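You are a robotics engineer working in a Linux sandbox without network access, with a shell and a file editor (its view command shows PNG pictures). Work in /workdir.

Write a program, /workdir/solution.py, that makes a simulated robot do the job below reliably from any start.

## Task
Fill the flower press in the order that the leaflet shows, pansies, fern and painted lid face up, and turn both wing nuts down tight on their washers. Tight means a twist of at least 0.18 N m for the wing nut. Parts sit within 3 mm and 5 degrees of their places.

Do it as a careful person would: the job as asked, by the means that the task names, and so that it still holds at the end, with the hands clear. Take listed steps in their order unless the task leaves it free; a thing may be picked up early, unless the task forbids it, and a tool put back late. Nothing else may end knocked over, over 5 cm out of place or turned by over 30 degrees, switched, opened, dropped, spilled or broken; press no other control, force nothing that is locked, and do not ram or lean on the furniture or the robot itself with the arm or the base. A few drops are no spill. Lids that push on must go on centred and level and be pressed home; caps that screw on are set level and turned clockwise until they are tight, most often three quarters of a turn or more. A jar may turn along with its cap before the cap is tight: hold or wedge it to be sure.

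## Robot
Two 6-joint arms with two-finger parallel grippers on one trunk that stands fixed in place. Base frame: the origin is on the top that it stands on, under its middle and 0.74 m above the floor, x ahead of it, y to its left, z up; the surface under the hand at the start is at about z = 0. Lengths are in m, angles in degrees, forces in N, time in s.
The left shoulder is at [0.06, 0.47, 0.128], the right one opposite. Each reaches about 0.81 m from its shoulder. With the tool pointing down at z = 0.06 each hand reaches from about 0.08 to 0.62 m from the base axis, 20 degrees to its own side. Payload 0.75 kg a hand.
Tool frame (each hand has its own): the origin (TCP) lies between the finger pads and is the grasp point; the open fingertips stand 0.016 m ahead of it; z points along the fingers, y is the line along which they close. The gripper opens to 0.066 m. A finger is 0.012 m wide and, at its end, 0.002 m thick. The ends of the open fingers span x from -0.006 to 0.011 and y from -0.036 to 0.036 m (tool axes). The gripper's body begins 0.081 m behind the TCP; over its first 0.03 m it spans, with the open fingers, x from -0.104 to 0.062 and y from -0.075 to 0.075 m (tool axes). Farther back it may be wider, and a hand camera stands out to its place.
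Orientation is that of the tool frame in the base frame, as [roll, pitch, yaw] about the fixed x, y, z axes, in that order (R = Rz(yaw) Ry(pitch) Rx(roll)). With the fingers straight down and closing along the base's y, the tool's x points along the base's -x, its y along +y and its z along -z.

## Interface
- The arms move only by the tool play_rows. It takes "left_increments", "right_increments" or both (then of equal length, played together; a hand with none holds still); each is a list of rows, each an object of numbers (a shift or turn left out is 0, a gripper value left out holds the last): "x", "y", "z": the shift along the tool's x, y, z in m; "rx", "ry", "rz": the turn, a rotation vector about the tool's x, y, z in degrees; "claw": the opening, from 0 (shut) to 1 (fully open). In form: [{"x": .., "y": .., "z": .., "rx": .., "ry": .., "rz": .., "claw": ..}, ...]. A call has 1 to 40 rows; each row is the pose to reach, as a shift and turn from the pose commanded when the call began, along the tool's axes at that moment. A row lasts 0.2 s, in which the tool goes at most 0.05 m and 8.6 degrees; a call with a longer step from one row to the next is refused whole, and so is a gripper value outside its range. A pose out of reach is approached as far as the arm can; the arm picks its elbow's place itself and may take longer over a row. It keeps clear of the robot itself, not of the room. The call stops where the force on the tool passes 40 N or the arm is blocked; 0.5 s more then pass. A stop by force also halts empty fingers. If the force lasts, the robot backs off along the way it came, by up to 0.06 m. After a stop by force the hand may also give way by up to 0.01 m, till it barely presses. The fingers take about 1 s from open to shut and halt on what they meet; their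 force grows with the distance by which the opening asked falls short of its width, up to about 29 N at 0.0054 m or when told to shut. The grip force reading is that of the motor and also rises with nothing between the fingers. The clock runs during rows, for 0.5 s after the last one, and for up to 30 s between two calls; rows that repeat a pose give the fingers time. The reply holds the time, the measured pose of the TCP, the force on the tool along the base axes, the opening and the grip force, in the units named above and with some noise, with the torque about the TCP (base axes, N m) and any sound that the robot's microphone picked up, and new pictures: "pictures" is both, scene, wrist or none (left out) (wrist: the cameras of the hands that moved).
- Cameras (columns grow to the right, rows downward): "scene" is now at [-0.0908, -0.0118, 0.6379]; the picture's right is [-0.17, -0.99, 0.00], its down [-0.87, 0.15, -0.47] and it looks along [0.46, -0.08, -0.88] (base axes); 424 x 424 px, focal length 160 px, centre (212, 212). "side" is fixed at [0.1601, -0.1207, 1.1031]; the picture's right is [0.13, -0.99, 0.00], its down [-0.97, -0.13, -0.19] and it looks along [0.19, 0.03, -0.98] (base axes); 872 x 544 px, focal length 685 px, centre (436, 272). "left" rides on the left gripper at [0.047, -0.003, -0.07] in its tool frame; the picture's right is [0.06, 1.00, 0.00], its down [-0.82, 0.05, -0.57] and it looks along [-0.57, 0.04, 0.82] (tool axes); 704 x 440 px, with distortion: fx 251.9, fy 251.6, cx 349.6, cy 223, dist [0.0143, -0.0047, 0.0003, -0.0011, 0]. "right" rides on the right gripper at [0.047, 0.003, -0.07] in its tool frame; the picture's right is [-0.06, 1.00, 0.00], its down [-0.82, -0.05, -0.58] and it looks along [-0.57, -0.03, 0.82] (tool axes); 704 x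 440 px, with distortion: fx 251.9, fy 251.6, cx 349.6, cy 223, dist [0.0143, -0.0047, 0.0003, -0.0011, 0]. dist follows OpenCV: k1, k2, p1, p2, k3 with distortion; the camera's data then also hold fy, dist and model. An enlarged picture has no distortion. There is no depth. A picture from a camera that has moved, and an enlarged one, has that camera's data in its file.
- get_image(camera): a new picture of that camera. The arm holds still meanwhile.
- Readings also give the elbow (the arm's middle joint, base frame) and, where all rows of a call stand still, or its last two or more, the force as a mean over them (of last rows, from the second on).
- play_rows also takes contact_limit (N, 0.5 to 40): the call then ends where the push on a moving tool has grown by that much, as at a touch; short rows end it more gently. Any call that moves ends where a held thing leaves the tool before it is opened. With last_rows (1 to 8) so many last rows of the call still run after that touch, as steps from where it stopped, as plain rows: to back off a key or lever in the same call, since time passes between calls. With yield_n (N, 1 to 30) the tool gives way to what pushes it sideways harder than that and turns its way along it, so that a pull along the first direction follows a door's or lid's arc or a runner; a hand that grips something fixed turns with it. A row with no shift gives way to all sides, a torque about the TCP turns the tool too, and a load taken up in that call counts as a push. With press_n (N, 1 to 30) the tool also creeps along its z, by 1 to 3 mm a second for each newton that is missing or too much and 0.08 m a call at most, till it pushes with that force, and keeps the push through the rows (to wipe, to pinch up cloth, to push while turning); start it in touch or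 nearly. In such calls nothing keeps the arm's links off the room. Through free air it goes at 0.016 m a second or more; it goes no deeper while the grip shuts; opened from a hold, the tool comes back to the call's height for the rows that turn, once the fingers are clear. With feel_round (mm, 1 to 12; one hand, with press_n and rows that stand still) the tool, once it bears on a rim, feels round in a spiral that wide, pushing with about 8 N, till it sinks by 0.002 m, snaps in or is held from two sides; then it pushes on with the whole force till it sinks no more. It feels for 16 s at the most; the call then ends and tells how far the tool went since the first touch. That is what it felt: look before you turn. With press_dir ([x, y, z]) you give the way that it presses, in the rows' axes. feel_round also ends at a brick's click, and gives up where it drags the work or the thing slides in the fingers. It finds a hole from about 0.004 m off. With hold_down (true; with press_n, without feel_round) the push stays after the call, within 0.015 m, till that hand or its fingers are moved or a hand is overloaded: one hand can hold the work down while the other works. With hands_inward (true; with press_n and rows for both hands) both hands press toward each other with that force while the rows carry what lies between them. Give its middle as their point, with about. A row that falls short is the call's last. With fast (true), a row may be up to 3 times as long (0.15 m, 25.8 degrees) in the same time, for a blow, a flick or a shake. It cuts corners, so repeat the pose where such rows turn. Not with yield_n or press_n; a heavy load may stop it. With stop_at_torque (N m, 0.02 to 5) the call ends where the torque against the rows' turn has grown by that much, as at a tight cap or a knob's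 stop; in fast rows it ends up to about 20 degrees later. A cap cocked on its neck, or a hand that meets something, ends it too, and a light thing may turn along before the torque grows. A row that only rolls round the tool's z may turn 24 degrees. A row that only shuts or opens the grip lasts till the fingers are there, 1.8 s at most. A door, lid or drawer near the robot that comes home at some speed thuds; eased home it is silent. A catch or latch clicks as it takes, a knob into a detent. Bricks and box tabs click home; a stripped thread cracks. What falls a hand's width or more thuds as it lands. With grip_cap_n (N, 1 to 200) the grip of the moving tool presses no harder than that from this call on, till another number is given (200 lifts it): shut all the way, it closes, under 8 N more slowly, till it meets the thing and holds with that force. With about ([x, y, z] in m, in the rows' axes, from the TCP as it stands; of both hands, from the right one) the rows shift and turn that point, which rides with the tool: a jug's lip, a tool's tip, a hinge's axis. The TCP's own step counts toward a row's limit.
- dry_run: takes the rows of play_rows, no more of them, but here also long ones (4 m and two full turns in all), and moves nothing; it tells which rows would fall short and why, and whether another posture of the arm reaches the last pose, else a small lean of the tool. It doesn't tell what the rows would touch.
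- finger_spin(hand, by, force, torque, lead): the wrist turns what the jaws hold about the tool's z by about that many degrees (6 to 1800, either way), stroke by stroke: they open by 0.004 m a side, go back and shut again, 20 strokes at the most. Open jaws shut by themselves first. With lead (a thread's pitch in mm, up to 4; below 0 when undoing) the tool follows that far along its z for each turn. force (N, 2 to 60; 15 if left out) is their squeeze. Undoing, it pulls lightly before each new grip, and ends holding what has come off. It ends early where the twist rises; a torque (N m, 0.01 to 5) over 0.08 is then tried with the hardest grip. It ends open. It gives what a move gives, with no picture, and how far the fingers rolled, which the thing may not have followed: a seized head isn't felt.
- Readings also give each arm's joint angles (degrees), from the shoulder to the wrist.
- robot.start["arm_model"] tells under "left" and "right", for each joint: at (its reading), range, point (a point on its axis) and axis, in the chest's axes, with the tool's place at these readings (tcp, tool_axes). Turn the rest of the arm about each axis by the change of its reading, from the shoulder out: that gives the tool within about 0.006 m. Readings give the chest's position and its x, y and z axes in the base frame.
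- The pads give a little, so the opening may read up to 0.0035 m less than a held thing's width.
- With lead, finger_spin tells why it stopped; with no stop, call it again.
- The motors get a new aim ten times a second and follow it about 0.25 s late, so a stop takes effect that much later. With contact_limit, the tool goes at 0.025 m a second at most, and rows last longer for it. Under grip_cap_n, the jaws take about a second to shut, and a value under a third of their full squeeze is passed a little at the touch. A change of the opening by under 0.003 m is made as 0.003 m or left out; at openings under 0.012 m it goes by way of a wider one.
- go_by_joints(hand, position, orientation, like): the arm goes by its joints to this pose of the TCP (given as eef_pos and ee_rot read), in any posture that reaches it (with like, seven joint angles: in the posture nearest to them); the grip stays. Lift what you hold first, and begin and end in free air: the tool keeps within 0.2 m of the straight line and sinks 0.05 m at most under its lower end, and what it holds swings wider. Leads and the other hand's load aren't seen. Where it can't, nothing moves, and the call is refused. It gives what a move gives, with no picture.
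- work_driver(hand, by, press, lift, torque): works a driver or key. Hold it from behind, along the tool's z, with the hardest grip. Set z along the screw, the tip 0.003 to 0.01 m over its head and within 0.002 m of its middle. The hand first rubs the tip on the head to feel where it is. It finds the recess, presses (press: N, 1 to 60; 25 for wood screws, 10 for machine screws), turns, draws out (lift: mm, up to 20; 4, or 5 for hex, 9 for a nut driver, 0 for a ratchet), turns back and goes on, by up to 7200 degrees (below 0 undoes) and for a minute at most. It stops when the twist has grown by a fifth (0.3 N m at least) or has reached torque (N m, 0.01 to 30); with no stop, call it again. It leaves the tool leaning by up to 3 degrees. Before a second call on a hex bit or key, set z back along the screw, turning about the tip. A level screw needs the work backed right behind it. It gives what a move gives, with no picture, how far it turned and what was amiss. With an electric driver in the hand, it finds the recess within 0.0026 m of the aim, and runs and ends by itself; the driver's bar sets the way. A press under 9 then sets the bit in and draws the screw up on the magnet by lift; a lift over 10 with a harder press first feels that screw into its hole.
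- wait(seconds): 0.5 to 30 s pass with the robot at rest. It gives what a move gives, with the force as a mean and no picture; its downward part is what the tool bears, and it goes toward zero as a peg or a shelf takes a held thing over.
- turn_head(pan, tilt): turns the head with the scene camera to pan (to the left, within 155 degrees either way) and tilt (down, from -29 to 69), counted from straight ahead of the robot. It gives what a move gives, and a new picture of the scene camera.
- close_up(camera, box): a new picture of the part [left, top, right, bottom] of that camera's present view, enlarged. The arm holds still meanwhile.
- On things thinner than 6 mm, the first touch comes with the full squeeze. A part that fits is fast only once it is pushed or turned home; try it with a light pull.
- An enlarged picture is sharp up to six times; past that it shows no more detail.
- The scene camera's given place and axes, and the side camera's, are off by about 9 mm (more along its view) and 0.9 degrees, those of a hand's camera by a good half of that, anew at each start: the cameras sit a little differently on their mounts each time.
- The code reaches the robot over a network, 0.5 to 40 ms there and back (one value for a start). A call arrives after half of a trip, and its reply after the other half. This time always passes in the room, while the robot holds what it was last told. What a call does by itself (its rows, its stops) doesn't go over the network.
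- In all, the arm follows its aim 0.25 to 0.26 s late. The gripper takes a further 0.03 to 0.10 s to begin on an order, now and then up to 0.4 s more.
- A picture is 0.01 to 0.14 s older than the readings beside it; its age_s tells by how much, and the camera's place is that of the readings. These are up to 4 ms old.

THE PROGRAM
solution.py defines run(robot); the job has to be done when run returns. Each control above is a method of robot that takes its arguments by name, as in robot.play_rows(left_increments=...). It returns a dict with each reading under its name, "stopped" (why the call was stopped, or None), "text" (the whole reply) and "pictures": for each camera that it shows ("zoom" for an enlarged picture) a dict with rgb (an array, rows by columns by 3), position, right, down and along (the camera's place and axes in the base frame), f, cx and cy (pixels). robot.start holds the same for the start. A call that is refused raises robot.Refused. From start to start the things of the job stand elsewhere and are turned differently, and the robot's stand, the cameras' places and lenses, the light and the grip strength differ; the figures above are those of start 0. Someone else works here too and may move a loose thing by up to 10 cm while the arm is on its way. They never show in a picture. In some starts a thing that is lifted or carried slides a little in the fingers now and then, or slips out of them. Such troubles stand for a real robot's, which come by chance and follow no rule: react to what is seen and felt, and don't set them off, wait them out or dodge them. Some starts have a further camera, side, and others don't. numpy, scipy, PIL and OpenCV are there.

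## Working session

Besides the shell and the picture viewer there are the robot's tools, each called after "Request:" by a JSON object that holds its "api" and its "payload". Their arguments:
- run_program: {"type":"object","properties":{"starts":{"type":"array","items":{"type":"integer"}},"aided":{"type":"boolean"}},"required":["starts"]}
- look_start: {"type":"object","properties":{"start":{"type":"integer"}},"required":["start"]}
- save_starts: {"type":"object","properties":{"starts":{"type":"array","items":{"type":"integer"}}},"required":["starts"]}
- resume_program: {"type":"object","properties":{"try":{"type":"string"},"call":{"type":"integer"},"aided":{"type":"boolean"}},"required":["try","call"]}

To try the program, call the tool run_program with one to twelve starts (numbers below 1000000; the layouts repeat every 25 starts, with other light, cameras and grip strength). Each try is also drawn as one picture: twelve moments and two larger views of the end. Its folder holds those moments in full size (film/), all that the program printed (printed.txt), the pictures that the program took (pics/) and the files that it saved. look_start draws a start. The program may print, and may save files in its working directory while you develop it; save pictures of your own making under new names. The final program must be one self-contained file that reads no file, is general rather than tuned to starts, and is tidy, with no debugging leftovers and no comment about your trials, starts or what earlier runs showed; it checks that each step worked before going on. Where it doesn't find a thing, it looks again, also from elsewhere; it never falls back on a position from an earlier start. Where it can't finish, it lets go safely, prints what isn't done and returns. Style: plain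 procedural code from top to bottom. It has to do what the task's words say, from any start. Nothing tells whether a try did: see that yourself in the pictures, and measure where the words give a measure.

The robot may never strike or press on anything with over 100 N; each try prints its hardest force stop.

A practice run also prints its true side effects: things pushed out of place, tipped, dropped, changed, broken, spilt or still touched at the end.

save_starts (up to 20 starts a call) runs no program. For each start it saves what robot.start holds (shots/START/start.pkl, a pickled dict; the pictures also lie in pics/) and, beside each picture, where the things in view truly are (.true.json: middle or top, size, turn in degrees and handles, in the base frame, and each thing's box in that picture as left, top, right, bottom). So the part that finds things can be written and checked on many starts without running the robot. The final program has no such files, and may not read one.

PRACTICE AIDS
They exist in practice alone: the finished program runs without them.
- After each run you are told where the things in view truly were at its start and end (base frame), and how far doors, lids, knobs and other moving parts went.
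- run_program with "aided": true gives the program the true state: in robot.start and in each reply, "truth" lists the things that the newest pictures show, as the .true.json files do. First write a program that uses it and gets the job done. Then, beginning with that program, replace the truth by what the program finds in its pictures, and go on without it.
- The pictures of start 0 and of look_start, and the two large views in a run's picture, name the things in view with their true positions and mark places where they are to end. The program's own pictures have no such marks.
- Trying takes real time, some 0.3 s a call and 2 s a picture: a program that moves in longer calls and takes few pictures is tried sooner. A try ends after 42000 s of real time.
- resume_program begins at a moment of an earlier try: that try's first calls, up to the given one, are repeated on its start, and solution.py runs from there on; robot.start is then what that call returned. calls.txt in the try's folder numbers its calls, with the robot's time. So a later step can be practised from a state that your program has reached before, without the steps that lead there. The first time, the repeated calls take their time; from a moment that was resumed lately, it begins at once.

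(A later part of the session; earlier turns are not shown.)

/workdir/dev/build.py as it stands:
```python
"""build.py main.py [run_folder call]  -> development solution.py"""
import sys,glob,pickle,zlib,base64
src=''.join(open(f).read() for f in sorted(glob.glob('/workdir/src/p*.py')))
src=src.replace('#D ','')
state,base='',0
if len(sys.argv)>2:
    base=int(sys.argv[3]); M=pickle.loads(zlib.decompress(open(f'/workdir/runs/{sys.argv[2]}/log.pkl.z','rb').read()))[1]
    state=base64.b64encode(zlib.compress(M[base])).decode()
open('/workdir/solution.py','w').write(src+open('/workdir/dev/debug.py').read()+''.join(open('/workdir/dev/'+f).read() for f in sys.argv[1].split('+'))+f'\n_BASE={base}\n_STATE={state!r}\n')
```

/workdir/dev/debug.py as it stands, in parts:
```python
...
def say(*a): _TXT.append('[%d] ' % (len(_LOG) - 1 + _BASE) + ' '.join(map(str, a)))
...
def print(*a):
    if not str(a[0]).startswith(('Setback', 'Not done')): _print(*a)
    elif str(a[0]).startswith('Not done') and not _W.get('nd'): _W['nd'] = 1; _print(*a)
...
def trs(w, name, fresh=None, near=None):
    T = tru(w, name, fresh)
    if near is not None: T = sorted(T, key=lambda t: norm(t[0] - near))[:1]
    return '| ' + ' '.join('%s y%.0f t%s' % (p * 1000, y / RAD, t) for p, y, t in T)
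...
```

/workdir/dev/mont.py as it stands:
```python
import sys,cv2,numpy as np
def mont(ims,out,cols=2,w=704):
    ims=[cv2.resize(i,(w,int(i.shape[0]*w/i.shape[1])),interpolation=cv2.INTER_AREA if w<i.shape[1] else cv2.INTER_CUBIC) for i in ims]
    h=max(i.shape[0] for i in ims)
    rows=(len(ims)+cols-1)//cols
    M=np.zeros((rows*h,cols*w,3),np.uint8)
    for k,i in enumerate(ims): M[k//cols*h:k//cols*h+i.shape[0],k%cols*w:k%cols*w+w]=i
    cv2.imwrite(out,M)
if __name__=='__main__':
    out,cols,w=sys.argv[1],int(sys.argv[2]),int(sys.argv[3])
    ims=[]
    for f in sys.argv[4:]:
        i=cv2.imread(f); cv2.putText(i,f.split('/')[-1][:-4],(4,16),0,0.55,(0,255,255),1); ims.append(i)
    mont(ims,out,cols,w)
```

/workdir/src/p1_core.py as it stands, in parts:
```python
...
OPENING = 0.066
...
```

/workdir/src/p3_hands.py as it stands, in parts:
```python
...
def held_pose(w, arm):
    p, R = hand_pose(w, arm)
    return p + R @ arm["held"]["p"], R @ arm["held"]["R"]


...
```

Request:
{"api": "resume_program", "payload": {"try": "046_start5000", "call": 617, "aided": true}}

```text
start 5000: the program ran to its end; ended at 1308 s after 121 calls; force stops 0; side effects: none; picture: runs/048_start5000/film.png
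truly, at the start (base frame, m): flower press base middle [0.438, -0.142, 0.05], turned 125.0 degrees; corrugated card middle [0.398, 0.015, 0.023], turned -180.0 degrees; pansy blotter middle [0.398, -0.381, 0.023], turned -180.0 degrees; felt pad middle [0.398, -0.297, 0.023], turned -180.0 degrees; corrugated card middle [0.398, 0.183, 0.023], turned -180.0 degrees; fern blotter middle [0.398, 0.099, 0.023], turned -180.0 degrees; felt pad middle [0.397, 0.267, 0.023], turned -180.0 degrees; corrugated card middle [0.399, -0.549, 0.023], turned -180.0 degrees; painted press lid middle [0.398, -0.465, 0.027], turned -180.0 degrees; thick washer middle [0.308, -0.046, 0.023], turned 90.0 degrees; thick washer middle [0.308, -0.236, 0.023], turned 90.0 degrees; wing nut middle [0.257, -0.189, 0.02], turned -97.0 degrees; wing nut middle [0.251, -0.259, 0.02], turned 125.0 degrees; flower press project board middle [0.378, -0.141, 0.011], turned -90.0 degrees; red cloth weight middle [0.663, 0.238, 0.05], turned 90.0 degrees; folded baby t-shirt middle [0.696, 0.238, 0.03], turned 91.0 degrees
truly, at the end (base frame, m): flower press base middle [0.229, 0.003, 0.05], turned 89.0 degrees; corrugated card middle [0.23, 0.002, 0.032], turned 89.0 degrees; pansy blotter middle [0.231, 0.002, 0.036], turned -91.0 degrees; felt pad middle [0.23, 0.002, 0.04], turned -91.0 degrees; corrugated card middle [0.23, 0.004, 0.044], turned 89.0 degrees; fern blotter middle [0.23, 0.003, 0.048], turned -91.0 degrees; felt pad middle [0.23, 0.004, 0.051], turned -91.0 degrees; corrugated card middle [0.23, 0.004, 0.055], turned -91.0 degrees; painted press lid middle [0.228, 0.002, 0.063], turned -91.0 degrees; thick washer middle [0.228, -0.077, 0.071], turned -37.0 degrees;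 thick washer middle [0.23, 0.083, 0.071], turned -136.0 degrees; wing nut middle [0.251, 0.21, 0.023], turned 149.0 degrees; wing nut middle [0.25, -0.257, 0.02], turned 125.0 degrees; dress form middle [0.65, 0.62, 0.424], turned to -0.0 degrees (shut 0.0, open 360.0)
truly, parts that move: dress form turns from 0 (shut) to 360 (open) degrees: -0 at the start, -0 to -0 on the way, -0 at the end
calls 122 cpu 11 setbacks 1
```

```bash
cd /workdir; cut -c1-230 runs/048_start5000/dbg.txt
```

```text
[23] SETBACK the left hand's camera does not show the board's grid
[69] press ['0.90'] [-146.2  142.3   13. ] 90.7 | [-145.7  144.3   50. ] y90 t0
[69] located washer [('0.88', array([-84.7, 120.1]))]
[73] closer washer 0.92 [-80.1 121.5  14.5] tilt 0 roll 0 | [-79.8 122.1  15. ] y-38 t180
[73] merits right ['0.17/90/0', '0.17/-90/0', '0.17/-0/0', '0.16/45/0', '0.15/180/0', '0.13/15/0']
[78] closer washer 0.94 [-80.1 121.2  14.5] tilt 0 roll 0 | [-79.8 122.1  15. ] y-38 t180
[90] settled 12 [-0.8  0.1] [-0.2 -0.   0. ]
[93] gripped r p[-82.1 123.8  29.3] yaw90.1 z[ 0.  -0.4] gap22.6 gf19.9 F[4.4 7.7 4.7] T[-0.13, 0.1, -0.03] miss [-2.  -0.4  0.3] merit 0.1
[97] first 0.70
[97] hold 0.89 moved 1.8 [ 2.5  0.1 17.8] z [-0.8  0.1] at [-147.4   91.4  101.8] tilt [0.1 0.8] | [-147.8   91.3  105. ] y-36 t180
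[97] body 0.93 [-149.4  142.9   13. ] 89.0 | [-148.7  144.3   50. ] y89 t0
[100] studs 0.81 [-149.4  144.    13. ] 89.0
[103] studs 0.78 [-148.1  143.9   13. ] 89.0
[106] first 0.89
[106] hold 0.89 moved 0.4 [ 2.8  0.1 17.6] z [-0.8  0.1] at [-151.3   61.3  102.2] tilt [0.2 0.8] | [-151.9   61.3  105. ] y-37 t180
[108] settled 2 [-0.2  0.5] [-1.2  0.2  0.2]
[108] over r p[-149.4   68.   112.8] yaw89.2 z[ 0.3 -0. ] gap22.6 gf19.1 F[-0.6 -3.3 -1.8] T[0.05, 0.04, 0.0] [-149.5   65.1   95.2] -2.5
[109] dipped r p[-149.6   67.2   97. ] yaw88.9 z[-0.5 -1.9] gap22.6 gf19.2 F[-1.7 -4.5  0.8] T[-0.05, 0.07, -0.02] [-149.9   63.8   79.5] -2.8
[111] first 0.78
[111] hold 0.89 moved 0.9 [ 3.   0.  17.4] z [2.4 0. ] at [-149.8   63.7   79.6] tilt [ 0.5 -0.5] | [-149.9   64.3   82. ] y-38 t178
[112] slid r p[-149.9   67.3   90.1] yaw88.8 z[ 0.1 -0.1] gap22.6 gf19.2 F[ 4.5 11.6 -0.8] T[-0.27, 0.02, 0.0] [-149.9   64.3   72.6] -3.1
[117] body 0.81 [-149.3  144.6   13. ] 89.0 | [-148.7  144.3   50. ] y89 t0
[117] seated washer 0.88 0.93 [ 0.7 -0.6 -0.4] [0. 0.] | [-149.9   64.3   71. ] y-37 t180
[118] MARK next: end t=1302 cpu=11
```

```bash
cd /workdir && cat > dev/t90.py <<'E'
exec(open('dev/off.py').read())
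for d in sorted(glob.glob('runs/*/log.pkl.z')):
    run=d.split('/')[1]
    if int(run[:3])<22 or run[:3] in('039',): continue
    try: L,M=pickle.loads(zlib.decompress(open(d,'rb').read()))
    except Exception: continue
    g=None; snap=None
    for k,e in enumerate(L):
        if e[4]: snap=e[4]
        if e[0]=='play_rows' and 'set_fingers' in e[3] and 'take' in e[3] and e[1].get('grip_cap_n',200)<200: g=k
        if g and e[0]=='play_rows' and e[2].get('stopped') and 'held thing' in e[2]['stopped']:
            n='left' if 'left_increments' in e[1] else 'right'
            p0=np.array(L[g][2][n+'_eef_pos']); p=np.array(e[2][n+'_eef_pos'])
            print(run,k,'gap %.0f'%(L[g][2][n+'_finger_gap']*1000),'dt %.1f'%(e[2]['time_s']-L[g][2]['time_s']),'moved',(p-p0)*1000,e[3][3:6],e[2].get('sound') or '')
E
python3 dev/t90.py
```

```text
027_start0 78 gap 34 dt 4.8 moved [-0.8 -1.5 88.7] ['rise', 'lift_clear', 'travel'] 
027_start0 165 gap 35 dt 2.3 moved [-1.4  1.2 31.2] ['rise', 'shift_part', 'ready_a_nut'] 
027_start9 50 gap 9 dt 0.0 moved [0. 0. 0.] ['shift_part', 'ready_a_nut', 'move_press'] 
027_start9 80 gap 34 dt 16.2 moved [-30.6 140.   -1. ] ['move', 'lower', 'set_down'] 
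027_start9 105 gap 34 dt 1.8 moved [-4.6 -1.5 19. ] ['rise', 'shift_part', 'ready_a_nut'] 
027_start9 133 gap 34 dt 1.8 moved [-1.8 -1.8 21.4] ['rise', 'shift_part', 'ready_a_nut'] 
028_start1 46 gap 16 dt 0.0 moved [0. 0. 0.] ['shift_part', 'ready_a_nut', 'move_press'] 
028_start1 94 gap 34 dt 18.2 moved [20.  58.1  9.9] ['move', 'lower', 'set_down'] 
028_start1 140 gap 34 dt 6.8 moved [-2.5 42.  95.8] ['move', 'travel', 'set_down'] 
028_start1 220 gap 34 dt 18.5 moved [ 27.7 -49.1   7.6] ['move', 'lower', 'set_down'] 
028_start2 56 gap 34 dt 17.7 moved [-41.3 310.    0.1] ['move', 'lower', 'set_down'] 
028_start2 100 gap 34 dt 1.7 moved [-1.3 -0.3 21.5] ['rise', 'shift_part', 'ready_a_nut'] 
028_start3 103 gap 34 dt 2.0 moved [-0.9  0.5 30.3] ['rise', 'shift_part', 'ready_a_nut'] 
028_start3 157 gap 34 dt 1.8 moved [ 0.5  0.9 28.8] ['rise', 'shift_part', 'ready_a_nut'] 
028_start3 445 gap 53 dt 19.0 moved [-196.3 -111.3   30.5] ['move', 'lower', 'slide_down'] 
028_start9 56 gap 34 dt 15.3 moved [-18.  139.7  -6.5] ['move', 'lower', 'set_down'] 
028_start9 299 gap 53 dt 2.6 moved [-3.3 -0.5 80.3] ['rise', 'lift_clear', 'travel'] 
029_start3 908 gap 32 dt 1.9 moved [-1.  -1.8 21. ] ['rise', 'shift_part', 'add_to_stud'] 
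029_start6 91 gap 34 dt 5.0 moved [-0.2 -1.4 86.8] ['rise', 'lift_clear', 'travel'] 
029_start6 113 gap 32 dt 2.3 moved [ 0.1 -0.7 19.8] ['rise', 'shift_part', 'ready_a_nut'] 
029_start6 136 gap 34 dt 1.8 moved [-3.7  0.5 18.9] ['rise', 'shift_part', 'ready_a_nut'] 
029_start6 181 gap 35 dt 2.4 moved [ 0.5 -0.4 25.3] ['rise', 'shift_part', 'ready_a_nut'] 
029_start6 204 gap 66 dt 1.4 moved [-1.1 -0.4  0.9] ['free_hands', 'do_job', 'main'] 
031_start10 645 gap 24 dt 21.5 moved [-80.7 126.5  51.5] ['move', 'thread_on', 'add_to_stud'] 
031_start11 90 gap 9 dt 4.8 moved [ 0.8 -0.2 86.7] ['rise', 'lift_clear', 'travel'] 
031_start11 443 gap 53 dt 5.8 moved [ -65.8 -164.3   82. ] ['move', 'travel', 'bring_over'] 
031_start8 97 gap 9 dt 6.5 moved [ 2.2 -0.7 84.9] ['rise', 'lift_clear', 'free_hands'] 
035_start16 293 gap 53 dt 2.6 moved [-2.1  0.8 87. ] ['rise', 'lift_clear', 'travel'] 
035_start17 331 gap 54 dt 2.7 moved [-1.   0.1 85.4] ['rise', 'lift_clear', 'travel'] 
036_start15 215 gap 33 dt 87.2 moved [-12.8 128.8  63.5] ['dip', 'trial', 'main'] 
040_start20 320 gap 53 dt 2.9 moved [-3.3  0.9 78.2] ['move', 'travel', 'bring_over'] 
040_start25 234 gap 53 dt 2.6 moved [-0.1  0.4 84.9] ['rise', 'lift_clear', 'travel'] 
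040_start40 89 gap 9 dt 2.1 moved [-1.3 -0.6 27.2] ['rise', 'shift_part', 'ready_a_nut'] 
045_start129 155 gap 53 dt 2.4 moved [ 0.6  0.5 81. ] ['rise', 'lift_clear', 'travel'] 
045_start169 88 gap 9 dt 2.0 moved [ 0.   0.2 31.6] ['rise', 'shift_part', 'ready_a_nut'] 
045_start169 236 gap 53 dt 4.5 moved [-28.1  64.3  84.1] ['move', 'travel', 'bring_over'] 
045_start169 794 gap 21 dt 35.5 moved [22.4 -1.9 37. ] ['move', 'travel', 'set_down'] 
045_start173 338 gap 54 dt 3.0 moved [ 1.6 -1.  86.2] ['rise', 'lift_clear', 'travel'] 
```

```bash
cd /workdir && cat > dev/m_slip.py <<'E'

_rng = None; _inj = dict(left=None, count=0); _MAXSET = 30
_take, _play = take, play
def take(w, arm, thing):
    global _rng
    if _rng is None: _rng = np.random.default_rng(int(abs(w["board"][0][0]) * 1e7))
    _inj["left"] = None
    _take(w, arm, thing)
    if _inj["count"] < 5 and _rng.random() < 0.33: _inj["left"] = int(_rng.integers(4, 24))
def play(w, arm, poses, claws=None, **options):
    if not arm["held"] or _inj["left"] is None or claws is not None: return _play(w, arm, poses, claws, **options)
    if _inj["left"] >= len(poses):
        _inj["left"] -= len(poses); return _play(w, arm, poses, claws, **options)
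    k, _inj["left"] = max(_inj["left"], 1), None; _inj["count"] += 1
    _play(w, arm, poses[:k], **options); kind = arm["held"]["kind"]; at = held_pose(w, arm)[0]
    _play(w, arm, [poses[k - 1]] * 4, [min(arm["gap"] + 0.012, OPENING)] * 4)
    reply = _play(w, arm, [poses[k - 1]] * 2, [0, 0])
    say('DROPPED', kind, at * 1000, trs(w, kind, fresh=arm["name"], near=at * [1, 1, 0]))
    return dict(reply, stopped="injected slip")
E
python3 dev/build.py m0.py+m_slip.py; rm -rf dev/src_049; cp -r src dev/src_049
```

```text
(no output)
```

Request:
{"api": "run_program", "payload": {"starts": [212,213,214,215,216,217,218,219], "aided": true}}

```text
start 212: the program ran to its end; ended at 1899 s after 1068 calls; force stops 0; side effects: none; picture: runs/049_start212/film.png
truly, at the start (base frame, m): flower press base middle [0.452, -0.107, 0.05], turned 161.0 degrees; corrugated card middle [0.387, 0.052, 0.023], turned -180.0 degrees; pansy blotter middle [0.389, -0.344, 0.023], turned -180.0 degrees; felt pad middle [0.388, -0.26, 0.023], turned -180.0 degrees; corrugated card middle [0.387, 0.22, 0.023], turned -180.0 degrees; fern blotter middle [0.387, 0.136, 0.023], turned -180.0 degrees; felt pad middle [0.387, 0.304, 0.023], turned -180.0 degrees; corrugated card middle [0.389, -0.512, 0.023], turned -180.0 degrees; painted press lid middle [0.389, -0.428, 0.027], turned -180.0 degrees; thick washer middle [0.298, -0.009, 0.023], turned 90.0 degrees; thick washer middle [0.298, -0.199, 0.023], turned 90.0 degrees; wing nut middle [0.215, -0.29, 0.02], turned 85.0 degrees; wing nut middle [0.241, -0.01, 0.02], turned -85.0 degrees; flower press project board middle [0.368, -0.104, 0.011], turned -90.0 degrees; red cloth weight middle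 [0.663, 0.238, 0.05], turned 90.0 degrees; flower press leaflet middle [0.716, -0.11, 0.133], turned -88.0 degrees
truly, at the end (base frame, m): flower press base middle [0.224, 0.008, 0.05], turned 87.0 degrees; corrugated card middle [0.224, 0.008, 0.032], turned -92.0 degrees; pansy blotter middle [0.224, 0.008, 0.036], turned -93.0 degrees; felt pad middle [0.224, 0.007, 0.04], turned -93.0 degrees; corrugated card middle [0.224, 0.007, 0.044], turned 88.0 degrees; fern blotter middle [0.224, 0.008, 0.048], turned -93.0 degrees; felt pad middle [0.224, 0.009, 0.052], turned 87.0 degrees; corrugated card middle [0.223, 0.008, 0.056], turned -93.0 degrees; painted press lid middle [0.223, 0.008, 0.064], turned -93.0 degrees; thick washer middle [0.228, 0.088, 0.071], turned -3.0 degrees; thick washer middle [0.22, -0.071, 0.071], turned 177.0 degrees; wing nut middle [0.22, -0.072, 0.083], turned -26.0 degrees; wing nut middle [0.227, 0.088, 0.083], turned 117.0 degrees; dress form middle [0.65, 0.62, 0.424], turned to -0.0 degrees (shut 0.0, open 360.0)
truly, parts that move: dress form turns from 0 (shut) to 360 (open) degrees: -0 at the start, -0 to -0 on the way, -0 at the end
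calls 1069 cpu 181 setbacks 8

start 213: the program ran to its end; ended at 1926 s after 1109 calls; force stops 0; side effects: none; picture: runs/049_start213/film.png
truly, at the start (base frame, m): flower press base middle [0.413, -0.117, 0.05], turned -73.0 degrees; corrugated card middle [0.348, 0.046, 0.023], turned -177.0 degrees; pansy blotter middle [0.369, -0.35, 0.023], turned -177.0 degrees; felt pad middle [0.365, -0.266, 0.023], turned -177.0 degrees; corrugated card middle [0.339, 0.213, 0.023], turned -177.0 degrees; fern blotter middle [0.344, 0.13, 0.023], turned -177.0 degrees; felt pad middle [0.335, 0.297, 0.023], turned -177.0 degrees; corrugated card middle [0.378, -0.517, 0.023], turned -177.0 degrees; painted press lid middle [0.374, -0.434, 0.027], turned -177.0 degrees; thick washer middle [0.261, -0.02, 0.023], turned 93.0 degrees; thick washer middle [0.272, -0.21, 0.023], turned 93.0 degrees; wing nut middle [0.211, -0.182, 0.02], turned 24.0 degrees; wing nut middle [0.194, -0.243, 0.02], turned -39.0 degrees; flower press project board middle [0.336, -0.111, 0.011], turned -87.0 degrees; red cloth weight middle [0.663, 0.238, 0.05], turned 90.0 degrees; flower press leaflet middle [0.714, -0.091, 0.133], turned -97.0 degrees
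truly, at the end (base frame, m): flower press base middle [0.189, -0.024, 0.05], turned -88.0 degrees; corrugated card middle [0.19, -0.023, 0.044], turned 92.0 degrees; pansy blotter middle [0.189, -0.024, 0.036], turned -88.0 degrees; felt pad middle [0.19, -0.024, 0.04], turned -88.0 degrees; corrugated card middle [0.189, -0.023, 0.032], turned 92.0 degrees; fern blotter middle [0.19, -0.023, 0.048], turned -88.0 degrees; felt pad middle [0.19, -0.024, 0.052], turned -88.0 degrees; corrugated card middle [0.19, -0.025, 0.056], turned -88.0 degrees; painted press lid middle [0.189, -0.025, 0.064], turned -88.0 degrees; thick washer middle [0.187, 0.055, 0.071], turned 2.0 degrees; thick washer middle [0.192, -0.104, 0.071], turned -178.0 degrees; wing nut middle [0.186, 0.056, 0.083], turned 127.0 degrees; wing nut middle [0.192, -0.104, 0.083], turned 155.0 degrees; dress form middle [0.65, 0.62, 0.424], turned to -0.0 degrees (shut 0.0, open 360.0)
truly, parts that move: dress form turns from 0 (shut) to 360 (open) degrees: -0 at the start, -0 to -0 on the way, -0 at the end
calls 1110 cpu 176 setbacks 7

start 214: the program ran to its end; ended at 2180 s after 1212 calls; force stops 0; side effects: none; picture: runs/049_start214/film.png
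truly, at the start (base frame, m): flower press base middle [0.407, -0.1, 0.05], turned 91.0 degrees; corrugated card middle [0.395, 0.056, 0.023], turned -179.0 degrees; pansy blotter middle [0.401, -0.34, 0.023], turned -179.0 degrees; felt pad middle [0.4, -0.256, 0.023], turned -179.0 degrees; corrugated card middle [0.392, 0.224, 0.023], turned -179.0 degrees; fern blotter middle [0.393, 0.14, 0.023], turned -179.0 degrees; felt pad middle [0.391, 0.308, 0.023], turned -179.0 degrees; corrugated card middle [0.404, -0.508, 0.023], turned -179.0 degrees; painted press lid middle [0.403, -0.424, 0.027], turned -179.0 degrees; thick washer middle [0.306, -0.007, 0.023], turned 91.0 degrees; thick washer middle [0.309, -0.197, 0.023], turned 91.0 degrees; wing nut middle [0.24, -0.238, 0.02], turned -81.0 degrees; wing nut middle [0.278, -0.3, 0.02], turned -121.0 degrees; flower press project board middle [0.377, -0.101, 0.011], turned -89.0 degrees; red cloth weight middle [0.663, 0.238, 0.05], turned 90.0 degrees; flower press leaflet middle [0.716, -0.111, 0.133], turned -93.0 degrees
truly, at the end (base frame, m): flower press base middle [0.233, -0.006, 0.05], turned 89.0 degrees; corrugated card middle [0.233, -0.006, 0.032], turned 90.0 degrees; pansy blotter middle [0.233, -0.007, 0.036], turned -91.0 degrees; felt pad middle [0.234, -0.005, 0.04], turned 90.0 degrees; corrugated card middle [0.234, -0.005, 0.044], turned 89.0 degrees; fern blotter middle [0.235, -0.005, 0.048], turned -91.0 degrees; felt pad middle [0.234, -0.005, 0.052], turned 89.0 degrees; corrugated card middle [0.234, -0.006, 0.056], turned -91.0 degrees; painted press lid middle [0.233, -0.005, 0.064], turned -91.0 degrees; thick washer middle [0.234, 0.075, 0.071], turned -24.0 degrees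; thick washer middle [0.232, -0.085, 0.071], turned 179.0 degrees; wing nut middle [0.234, 0.074, 0.083], turned 121.0 degrees; wing nut middle [0.232, -0.086, 0.083], turned -31.0 degrees; dress form middle [0.65, 0.62, 0.424], turned to -0.0 degrees (shut 0.0, open 360.0)
truly, parts that move: dress form turns from 0 (shut) to 360 (open) degrees: -0 at the start, -0 to -0 on the way, -0 at the end
calls 1213 cpu 263 setbacks 8

start 215: the program ran to its end; ended at 3082 s after 1578 calls; force stops 0; side effects: none; picture: runs/049_start215/film.png
truly, at the start (base frame, m): flower press base middle [0.443, -0.094, 0.05], turned 69.0 degrees; corrugated card middle [0.399, 0.064, 0.023], turned -180.0 degrees; pansy blotter middle [0.4, -0.332, 0.023], turned -180.0 degrees; felt pad middle [0.4, -0.248, 0.023], turned -180.0 degrees; corrugated card middle [0.399, 0.232, 0.023], turned -180.0 degrees; fern blotter middle [0.399, 0.148, 0.023], turned -180.0 degrees; felt pad middle [0.398, 0.316, 0.023], turned -180.0 degrees; corrugated card middle [0.401, -0.5, 0.023], turned -180.0 degrees; painted press lid middle [0.401, -0.416, 0.027], turned -180.0 degrees; thick washer middle [0.309, 0.003, 0.023], turned 90.0 degrees; thick washer middle [0.31, -0.187, 0.023], turned 90.0 degrees; wing nut middle [0.231, 0.078, 0.02], turned -77.0 degrees; wing nut middle [0.314, -0.032, 0.02], turned -18.0 degrees; flower press project board middle [0.38, -0.092, 0.011], turned -90.0 degrees; flower press leaflet middle [0.702, -0.101, 0.133], turned -88.0 degrees; red cloth weight middle [0.663, 0.238, 0.05], turned 90.0 degrees
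truly, at the end (base frame, m): flower press base middle [0.235, 0.01, 0.05], turned 90.0 degrees; corrugated card middle [0.235, 0.01, 0.032], turned -90.0 degrees; pansy blotter middle [0.235, 0.01, 0.036], turned -90.0 degrees; felt pad middle [0.236, 0.009, 0.051], turned 90.0 degrees; corrugated card middle [0.235, 0.011, 0.044], turned 90.0 degrees; fern blotter middle [0.235, 0.011, 0.048], turned -90.0 degrees; felt pad middle [0.235, 0.009, 0.04], turned 90.0 degrees; corrugated card middle [0.236, 0.009, 0.055], turned -90.0 degrees; painted press lid middle [0.235, 0.01, 0.063], turned -90.0 degrees; thick washer middle [0.286, 0.033, 0.015], turned 53.0 degrees; thick washer middle [0.234, 0.09, 0.071], turned -68.0 degrees; wing nut middle [0.245, 0.229, 0.023], turned 78.0 degrees; wing nut middle [0.249, -0.211, 0.023], turned 101.0 degrees; dress form middle [0.65, 0.62, 0.424], turned to -0.0 degrees (shut 0.0, open 360.0)
truly, parts that move: dress form turns from 0 (shut) to 360 (open) degrees: -0 at the start, -0 to -0 on the way, -0 at the end
Not done: put on the right washer.
calls 1579 cpu 310 setbacks 30

start 216: the program ran to its end; ended at 2106 s after 1204 calls; force stops 0; side effects: none; picture: runs/049_start216/film.png
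truly, at the start (base frame, m): flower press base middle [0.438, -0.091, 0.05], turned -20.0 degrees; corrugated card middle [0.375, 0.008, 0.023], turned -178.0 degrees; pansy blotter middle [0.387, -0.388, 0.023], turned -178.0 degrees; felt pad middle [0.384, -0.304, 0.023], turned -178.0 degrees; corrugated card middle [0.369, 0.176, 0.023], turned -178.0 degrees; fern blotter middle [0.372, 0.092, 0.023], turned -178.0 degrees; felt pad middle [0.367, 0.26, 0.023], turned -178.0 degrees; corrugated card middle [0.392, -0.556, 0.023], turned -178.0 degrees; painted press lid middle [0.389, -0.472, 0.027], turned -178.0 degrees; thick washer middle [0.286, -0.056, 0.023], turned 92.0 degrees; thick washer middle [0.292, -0.246, 0.023], turned 92.0 degrees; wing nut middle [0.255, -0.269, 0.02], turned -121.0 degrees; wing nut middle [0.24, -0.002, 0.02], turned 167.0 degrees; flower press project board middle [0.359, -0.148, 0.011], turned -88.0 degrees; flower press leaflet middle [0.718, -0.095, 0.133], turned -82.0 degrees
truly, at the end (base frame, m): flower press base middle [0.207, -0.009, 0.05], turned -88.0 degrees; corrugated card middle [0.207, -0.01, 0.044], turned 92.0 degrees; pansy blotter middle [0.207, -0.008, 0.036], turned -88.0 degrees; felt pad middle [0.207, -0.009, 0.04], turned -88.0 degrees; corrugated card middle [0.207, -0.01, 0.032], turned 92.0 degrees; fern blotter middle [0.207, -0.009, 0.048], turned -88.0 degrees; felt pad middle [0.207, -0.008, 0.052], turned 92.0 degrees; corrugated card middle [0.207, -0.01, 0.056], turned -88.0 degrees; painted press lid middle [0.207, -0.008, 0.064], turned -88.0 degrees; thick washer middle [0.204, 0.071, 0.071], turned -67.0 degrees; thick washer middle [0.21, -0.088, 0.071], turned -178.0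 degrees; wing nut middle [0.21, -0.089, 0.083], turned -92.0 degrees; wing nut middle [0.204, 0.071, 0.083], turned 129.0 degrees; dress form middle [0.65, 0.62, 0.424], turned to -0.0 degrees (shut 0.0, open 360.0)
truly, parts that move: dress form turns from 0 (shut) to 360 (open) degrees: -0 at the start, -0 to -0 on the way, -0 at the end
calls 1205 cpu 197 setbacks 7

start 217: the program ran to its end; ended at 2016 s after 1129 calls; force stops 0; side effects: none; picture: runs/049_start217/film.png
truly, at the start (base frame, m): flower press base middle [0.352, -0.083, 0.05], turned 3.0 degrees; corrugated card middle [0.366, 0.052, 0.023], turned -178.0 degrees; pansy blotter middle [0.382, -0.344, 0.023], turned -178.0 degrees; felt pad middle [0.379, -0.26, 0.023], turned -178.0 degrees; corrugated card middle [0.359, 0.219, 0.023], turned -178.0 degrees; fern blotter middle [0.362, 0.135, 0.023], turned -178.0 degrees; felt pad middle [0.356, 0.303, 0.023], turned -178.0 degrees; corrugated card middle [0.389, -0.512, 0.023], turned -178.0 degrees; painted press lid middle [0.385, -0.428, 0.027], turned -178.0 degrees; thick washer middle [0.278, -0.013, 0.023], turned 92.0 degrees; thick washer middle [0.286, -0.203, 0.023], turned 92.0 degrees; wing nut middle [0.199, -0.09, 0.02], turned 87.0 degrees; wing nut middle [0.21, 0.159, 0.02], turned 160.0 degrees; flower press project board middle [0.352, -0.105, 0.011], turned -88.0 degrees; red cloth weight middle [0.663, 0.238, 0.05], turned 90.0 degrees; flower press leaflet middle [0.703, -0.102, 0.133], turned -92.0 degrees
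truly, at the end (base frame, m): flower press base middle [0.202, 0.008, 0.05], turned 89.0 degrees; corrugated card middle [0.202, 0.009, 0.032], turned 89.0 degrees; pansy blotter middle [0.201, 0.008, 0.036], turned -90.0 degrees; felt pad middle [0.201, 0.007, 0.04], turned 90.0 degrees; corrugated card middle [0.201, 0.008, 0.044], turned -90.0 degrees; fern blotter middle [0.201, 0.009, 0.048], turned -91.0 degrees; felt pad middle [0.201, 0.008, 0.052], turned 89.0 degrees; corrugated card middle [0.201, 0.009, 0.056], turned -91.0 degrees; painted press lid middle [0.201, 0.009, 0.064], turned -91.0 degrees; thick washer middle [0.203, 0.088, 0.071], turned -1.0 degrees; thick washer middle [0.2, -0.072, 0.071], turned 177.0 degrees; wing nut middle [0.201, -0.072, 0.083], turned 126.0 degrees; wing nut middle [0.202, 0.088, 0.083], turned 124.0 degrees; dress form middle [0.65, 0.62, 0.424], turned to -0.0 degrees (shut 0.0, open 360.0)
truly, parts that move: dress form turns from 0 (shut) to 360 (open) degrees: -0 at the start, -0 to -0 on the way, -0 at the end
calls 1130 cpu 179 setbacks 11

start 218: the program ran to its end; ended at 1867 s after 1041 calls; force stops 0; side effects: none; picture: runs/049_start218/film.png
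truly, at the start (base frame, m): flower press base middle [0.462, -0.159, 0.05], turned 105.0 degrees; corrugated card middle [0.401, 0.01, 0.023], turned -180.0 degrees; pansy blotter middle [0.402, -0.386, 0.023], turned -180.0 degrees; felt pad middle [0.402, -0.302, 0.023], turned -180.0 degrees; corrugated card middle [0.4, 0.178, 0.023], turned -180.0 degrees; fern blotter middle [0.4, 0.094, 0.023], turned -180.0 degrees; felt pad middle [0.4, 0.262, 0.023], turned -180.0 degrees; corrugated card middle [0.403, -0.554, 0.023], turned -180.0 degrees; painted press lid middle [0.403, -0.47, 0.027], turned -180.0 degrees; thick washer middle [0.311, -0.051, 0.023], turned 90.0 degrees; thick washer middle [0.312, -0.241, 0.023], turned 90.0 degrees; wing nut middle [0.285, -0.191, 0.02], turned 51.0 degrees; wing nut middle [0.254, -0.114, 0.02], turned -29.0 degrees; flower press project board middle [0.381, -0.146, 0.011], turned -90.0 degrees; red cloth weight middle [0.663, 0.238, 0.05], turned 90.0 degrees; flower press leaflet middle [0.724, -0.104, 0.133], turned -97.0 degrees
truly, at the end (base frame, m): flower press base middle [0.235, -0.006, 0.05], turned 90.0 degrees; corrugated card middle [0.235, -0.006, 0.032], turned 90.0 degrees; pansy blotter middle [0.234, -0.008, 0.036], turned -90.0 degrees; felt pad middle [0.234, -0.007, 0.04], turned -89.0 degrees; corrugated card middle [0.234, -0.006, 0.044], turned 91.0 degrees; fern blotter middle [0.234, -0.006, 0.048], turned -89.0 degrees; felt pad middle [0.3, 0.032, 0.027], turned 101.0 degrees; corrugated card middle [0.403, -0.554, 0.023], turned -180.0 degrees; painted press lid middle [0.403, -0.47, 0.027], turned -180.0 degrees; thick washer middle [0.311, -0.051, 0.023], turned 90.0 degrees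; thick washer middle [0.312, -0.241, 0.023], turned 90.0 degrees; wing nut middle [0.274, -0.228, 0.019], turned 28.0 degrees; wing nut middle [0.251, 0.213, 0.023], turned -154.0 degrees; dress form middle [0.65, 0.62, 0.424], turned to -0.0 degrees (shut 0.0, open 360.0)
truly, parts that move: dress form turns from 0 (shut) to 360 (open) degrees: -0 at the start, -0 to -0 on the way, -0 at the end
Not done: put on layer 6 (felt).
calls 1042 cpu 246 setbacks 29

start 219: the program ran to its end; ended at 2266 s after 1296 calls; force stops 0; side effects: none; picture: runs/049_start219/film.png
truly, at the start (base frame, m): flower press base middle [0.449, -0.043, 0.05], turned -175.0 degrees; corrugated card middle [0.373, 0.13, 0.023], turned -179.0 degrees; pansy blotter middle [0.377, -0.266, 0.023], turned -179.0 degrees; felt pad middle [0.376, -0.182, 0.023], turned -179.0 degrees; corrugated card middle [0.371, 0.298, 0.023], turned -179.0 degrees; fern blotter middle [0.372, 0.214, 0.023], turned -179.0 degrees; felt pad middle [0.37, 0.382, 0.023], turned -179.0 degrees; corrugated card middle [0.379, -0.434, 0.023], turned -179.0 degrees; painted press lid middle [0.378, -0.35, 0.027], turned -179.0 degrees; thick washer middle [0.284, 0.068, 0.023], turned 91.0 degrees; thick washer middle [0.286, -0.122, 0.023], turned 91.0 degrees; wing nut middle [0.227, -0.058, 0.02], turned 153.0 degrees; wing nut middle [0.221, -0.246, 0.02], turned 29.0 degrees; flower press project board middle [0.355, -0.026, 0.011], turned -89.0 degrees; flower press leaflet middle [0.729, -0.007, 0.133], turned -87.0 degrees; red cloth weight middle [0.663, 0.338, 0.05], turned 90.0 degrees
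truly, at the end (base frame, m): flower press base middle [0.209, 0.0, 0.05], turned 89.0 degrees; corrugated card middle [0.209, -0.001, 0.032], turned -90.0 degrees; pansy blotter middle [0.209, 0.001, 0.036], turned -91.0 degrees; felt pad middle [0.209, -0.001, 0.04], turned -90.0 degrees; corrugated card middle [0.209, 0.0, 0.044], turned -91.0 degrees; fern blotter middle [0.209, 0.001, 0.048], turned -91.0 degrees; felt pad middle [0.209, 0.001, 0.052], turned 89.0 degrees; corrugated card middle [0.209, 0.0, 0.056], turned -91.0 degrees; painted press lid middle [0.209, 0.001, 0.064], turned -90.0 degrees; thick washer middle [0.21, 0.079, 0.071], turned -23.0 degrees; thick washer middle [0.208, -0.08, 0.071], turned -179.0 degrees; wing nut middle [0.21, 0.08, 0.083], turned 127.0 degrees; wing nut middle [0.208, -0.08, 0.083], turned -51.0 degrees
calls 1297 cpu 194 setbacks 9
```

```bash
cd /workdir; for s in 215 218; do echo == $s; grep -E "DROPPED|SETBACK|merits" runs/049_start$s/dbg.txt | grep -B1 -E "DROPPED|SETBACK" | grep -v "^--" | grep -v "injected slip" | cut -c1-150 | head -44; done
```

```text
== 215
[49] merits left ['1.50/166/18', '1.36/-142/18', '1.35/-14/24', '1.32/38/24', '0.21/-14/2', '0.21/166/2']
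[65] DROPPED nut [-128.1  232.7  117.1] | [-121.9  214.5   20. ] y-18 t90
[105] merits right ['1.06/-81/18', '1.01/99/24', '0.54/-136/18', '0.44/44/24', '0.20/-81/2', '0.20/99/2']
[254] DROPPED felt [-12.9 -90.5 104.1] | [-12.9 -86.9  21. ] y156 t14
[267] SETBACK the felt is not seen in its place on the press
[509] merits left ['1.50/-0/0', '1.50/180/0', '1.46/-15/0', '1.45/15/0', '1.40/165/0', '1.27/-165/0']
[525] DROPPED washer [-84.6 107.7 102.2] | [-93.2 125.4  15. ] y53 t180
[537] SETBACK the washer is not seen in its place on the press
[550] merits right ['1.50/-0/0', '1.50/180/0', '1.46/15/0', '1.46/165/0', '1.46/-165/0', '1.46/-15/0']
[567] DROPPED washer [-66.9 -89.4 107. ] | [-67.9 -71.7  15. ] y85 t0
[690] merits right ['0.19/-0/0', '0.01/180/0', '-0.00/150/22', '-0.00/-0/22', '-0.00/180/22', '-0.01/-45/22']
[696] SETBACK the hand's camera does not show the washer where it was seen before
[729] merits right ['0.19/-0/0', '0.02/180/0', '-0.00/-0/22', '-0.00/180/22', '-0.00/150/22', '-0.01/-45/22']
[735] SETBACK the hand's camera does not show the washer where it was seen before
[776] SETBACK no camera shows the washer
[814] SETBACK no camera shows the washer
[852] SETBACK no camera shows the washer
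[890] SETBACK no camera shows the washer
[928] SETBACK no camera shows the washer
[966] SETBACK no camera shows the washer
[1004] SETBACK no camera shows the washer
[1042] SETBACK no camera shows the washer
[1080] SETBACK no camera shows the washer
[1118] SETBACK no camera shows the washer
[1156] SETBACK no camera shows the washer
[1194] SETBACK no camera shows the washer
[1232] SETBACK no camera shows the washer
[1270] SETBACK no camera shows the washer
[1308] SETBACK no camera shows the washer
[1346] SETBACK no camera shows the washer
[1384] SETBACK no camera shows the washer
[1422] SETBACK no camera shows the washer
[1460] SETBACK no camera shows the washer
[1498] SETBACK no camera shows the washer
[1536] SETBACK no camera shows the washer
[1574] SETBACK no camera shows the washer
== 218
[48] merits right ['1.02/-15/18', '0.91/165/24', '0.87/-67/18', '0.70/113/24', '0.21/165/2', '0.21/-15/2']
[67] DROPPED nut [-122.1  -60.8  100. ] | [-107.7  -81.5   19. ] y28 t118
[81] merits right ['1.27/-145/18', '1.24/35/24', '0.54/-91/18', '0.43/89/24', '0.21/35/2', '0.21/-145/2']
[98] DROPPED nut [-120.7   41.1   46.5] | [-134.2   36.6   20. ] y-34 t90
[113] merits right ['1.08/-98/18', '1.03/82/24', '0.47/-153/18', '0.37/27/24', '0.20/82/2', '0.20/-98/2']
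[162] DROPPED base [ 74.7 -17.4  52. ] | [ 74.6 -18.2  50. ] y105 t0
[215] DROPPED card [ 20.  156.8  90.4] | [ 19.3 157.   23. ] y180 t0
[228] SETBACK the card is not seen in its place on the press
[450] DROPPED felt [-85.1 177.  101.9] | [-80.7 178.4  27. ] y101 t22
[462] SETBACK the felt is not seen in its place on the press
[491] SETBACK neither hand can grip the felt where it lies
[517] SETBACK neither hand can grip the felt where it lies
[543] SETBACK neither hand can grip the felt where it lies
[569] SETBACK neither hand can grip the felt where it lies
[595] SETBACK neither hand can grip the felt where it lies
[621] SETBACK neither hand can grip the felt where it lies
[647] SETBACK neither hand can grip the felt where it lies
[673] SETBACK neither hand can grip the felt where it lies
[699] SETBACK neither hand can grip the felt where it lies
[725] SETBACK neither hand can grip the felt where it lies
[751] SETBACK neither hand can grip the felt where it lies
[777] SETBACK neither hand can grip the felt where it lies
[803] SETBACK neither hand can grip the felt where it lies
[829] SETBACK neither hand can grip the felt where it lies
[855] SETBACK neither hand can grip the felt where it lies
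[881] SETBACK neither hand can grip the felt where it lies
[907] SETBACK neither hand can grip the felt where it lies
[933] SETBACK neither hand can grip the felt where it lies
[959] SETBACK neither hand can grip the felt where it lies
[985] SETBACK neither hand can grip the felt where it lies
[1011] SETBACK neither hand can grip the felt where it lies
[1037] SETBACK neither hand can grip the felt where it lies
```

```bash
cd /workdir; ls; ls dev | head -100; wc -l src/*.py
```

```text
__pycache__
dev
pics
runs
shots
solution.py
src
start0
brief.py
build.py
cal.pkl
debug.py
e1.py
e10.py
e11.py
e2.py
e3.py
e4.py
e46.py
e47.py
e5.py
e6.py
e7.py
e8.py
e9.py
ed.py
final.py
final_046.py
grid.py
hist.py
hist2.py
kin.py
lagv.py
lastpics.sh
leaf.py
lib0.py
m0.py
m_5000.py
m_drop.py
m_nut.py
m_slip.py
m_two.py
m_wash.py
mont.py
ns.py
off.py
patch1.py
patch2.py
pv.py
src_028
src_029
src_031
src_035
src_040
src_041
src_046
src_049
studfits.pkl
studs.pkl
summ.py
t1.py
t10.py
t11.py
t12.py
t13.py
t14.py
t15.py
t16.py
t17.py
t18.py
t19.py
t2.py
t20.py
t21.py
t22.py
t23.py
t24.py
t25.py
t26.py
t27.py
t28.py
t29.py
t3.py
t30.py
t31.py
t32.py
t33.py
t34.py
t35.py
t36.py
t37.py
t38.py
t39.py
t4.py
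t40.py
t41.py
t42.py
t43.py
t44.py
t5.py
t50.py
t51.py
t52.py
t53.py
t54.py
t55.py
t56.py
t57.py
  602 src/p1_core.py
  340 src/p2_vision.py
  453 src/p3_hands.py
  446 src/p4_task.py
 1841 total
```

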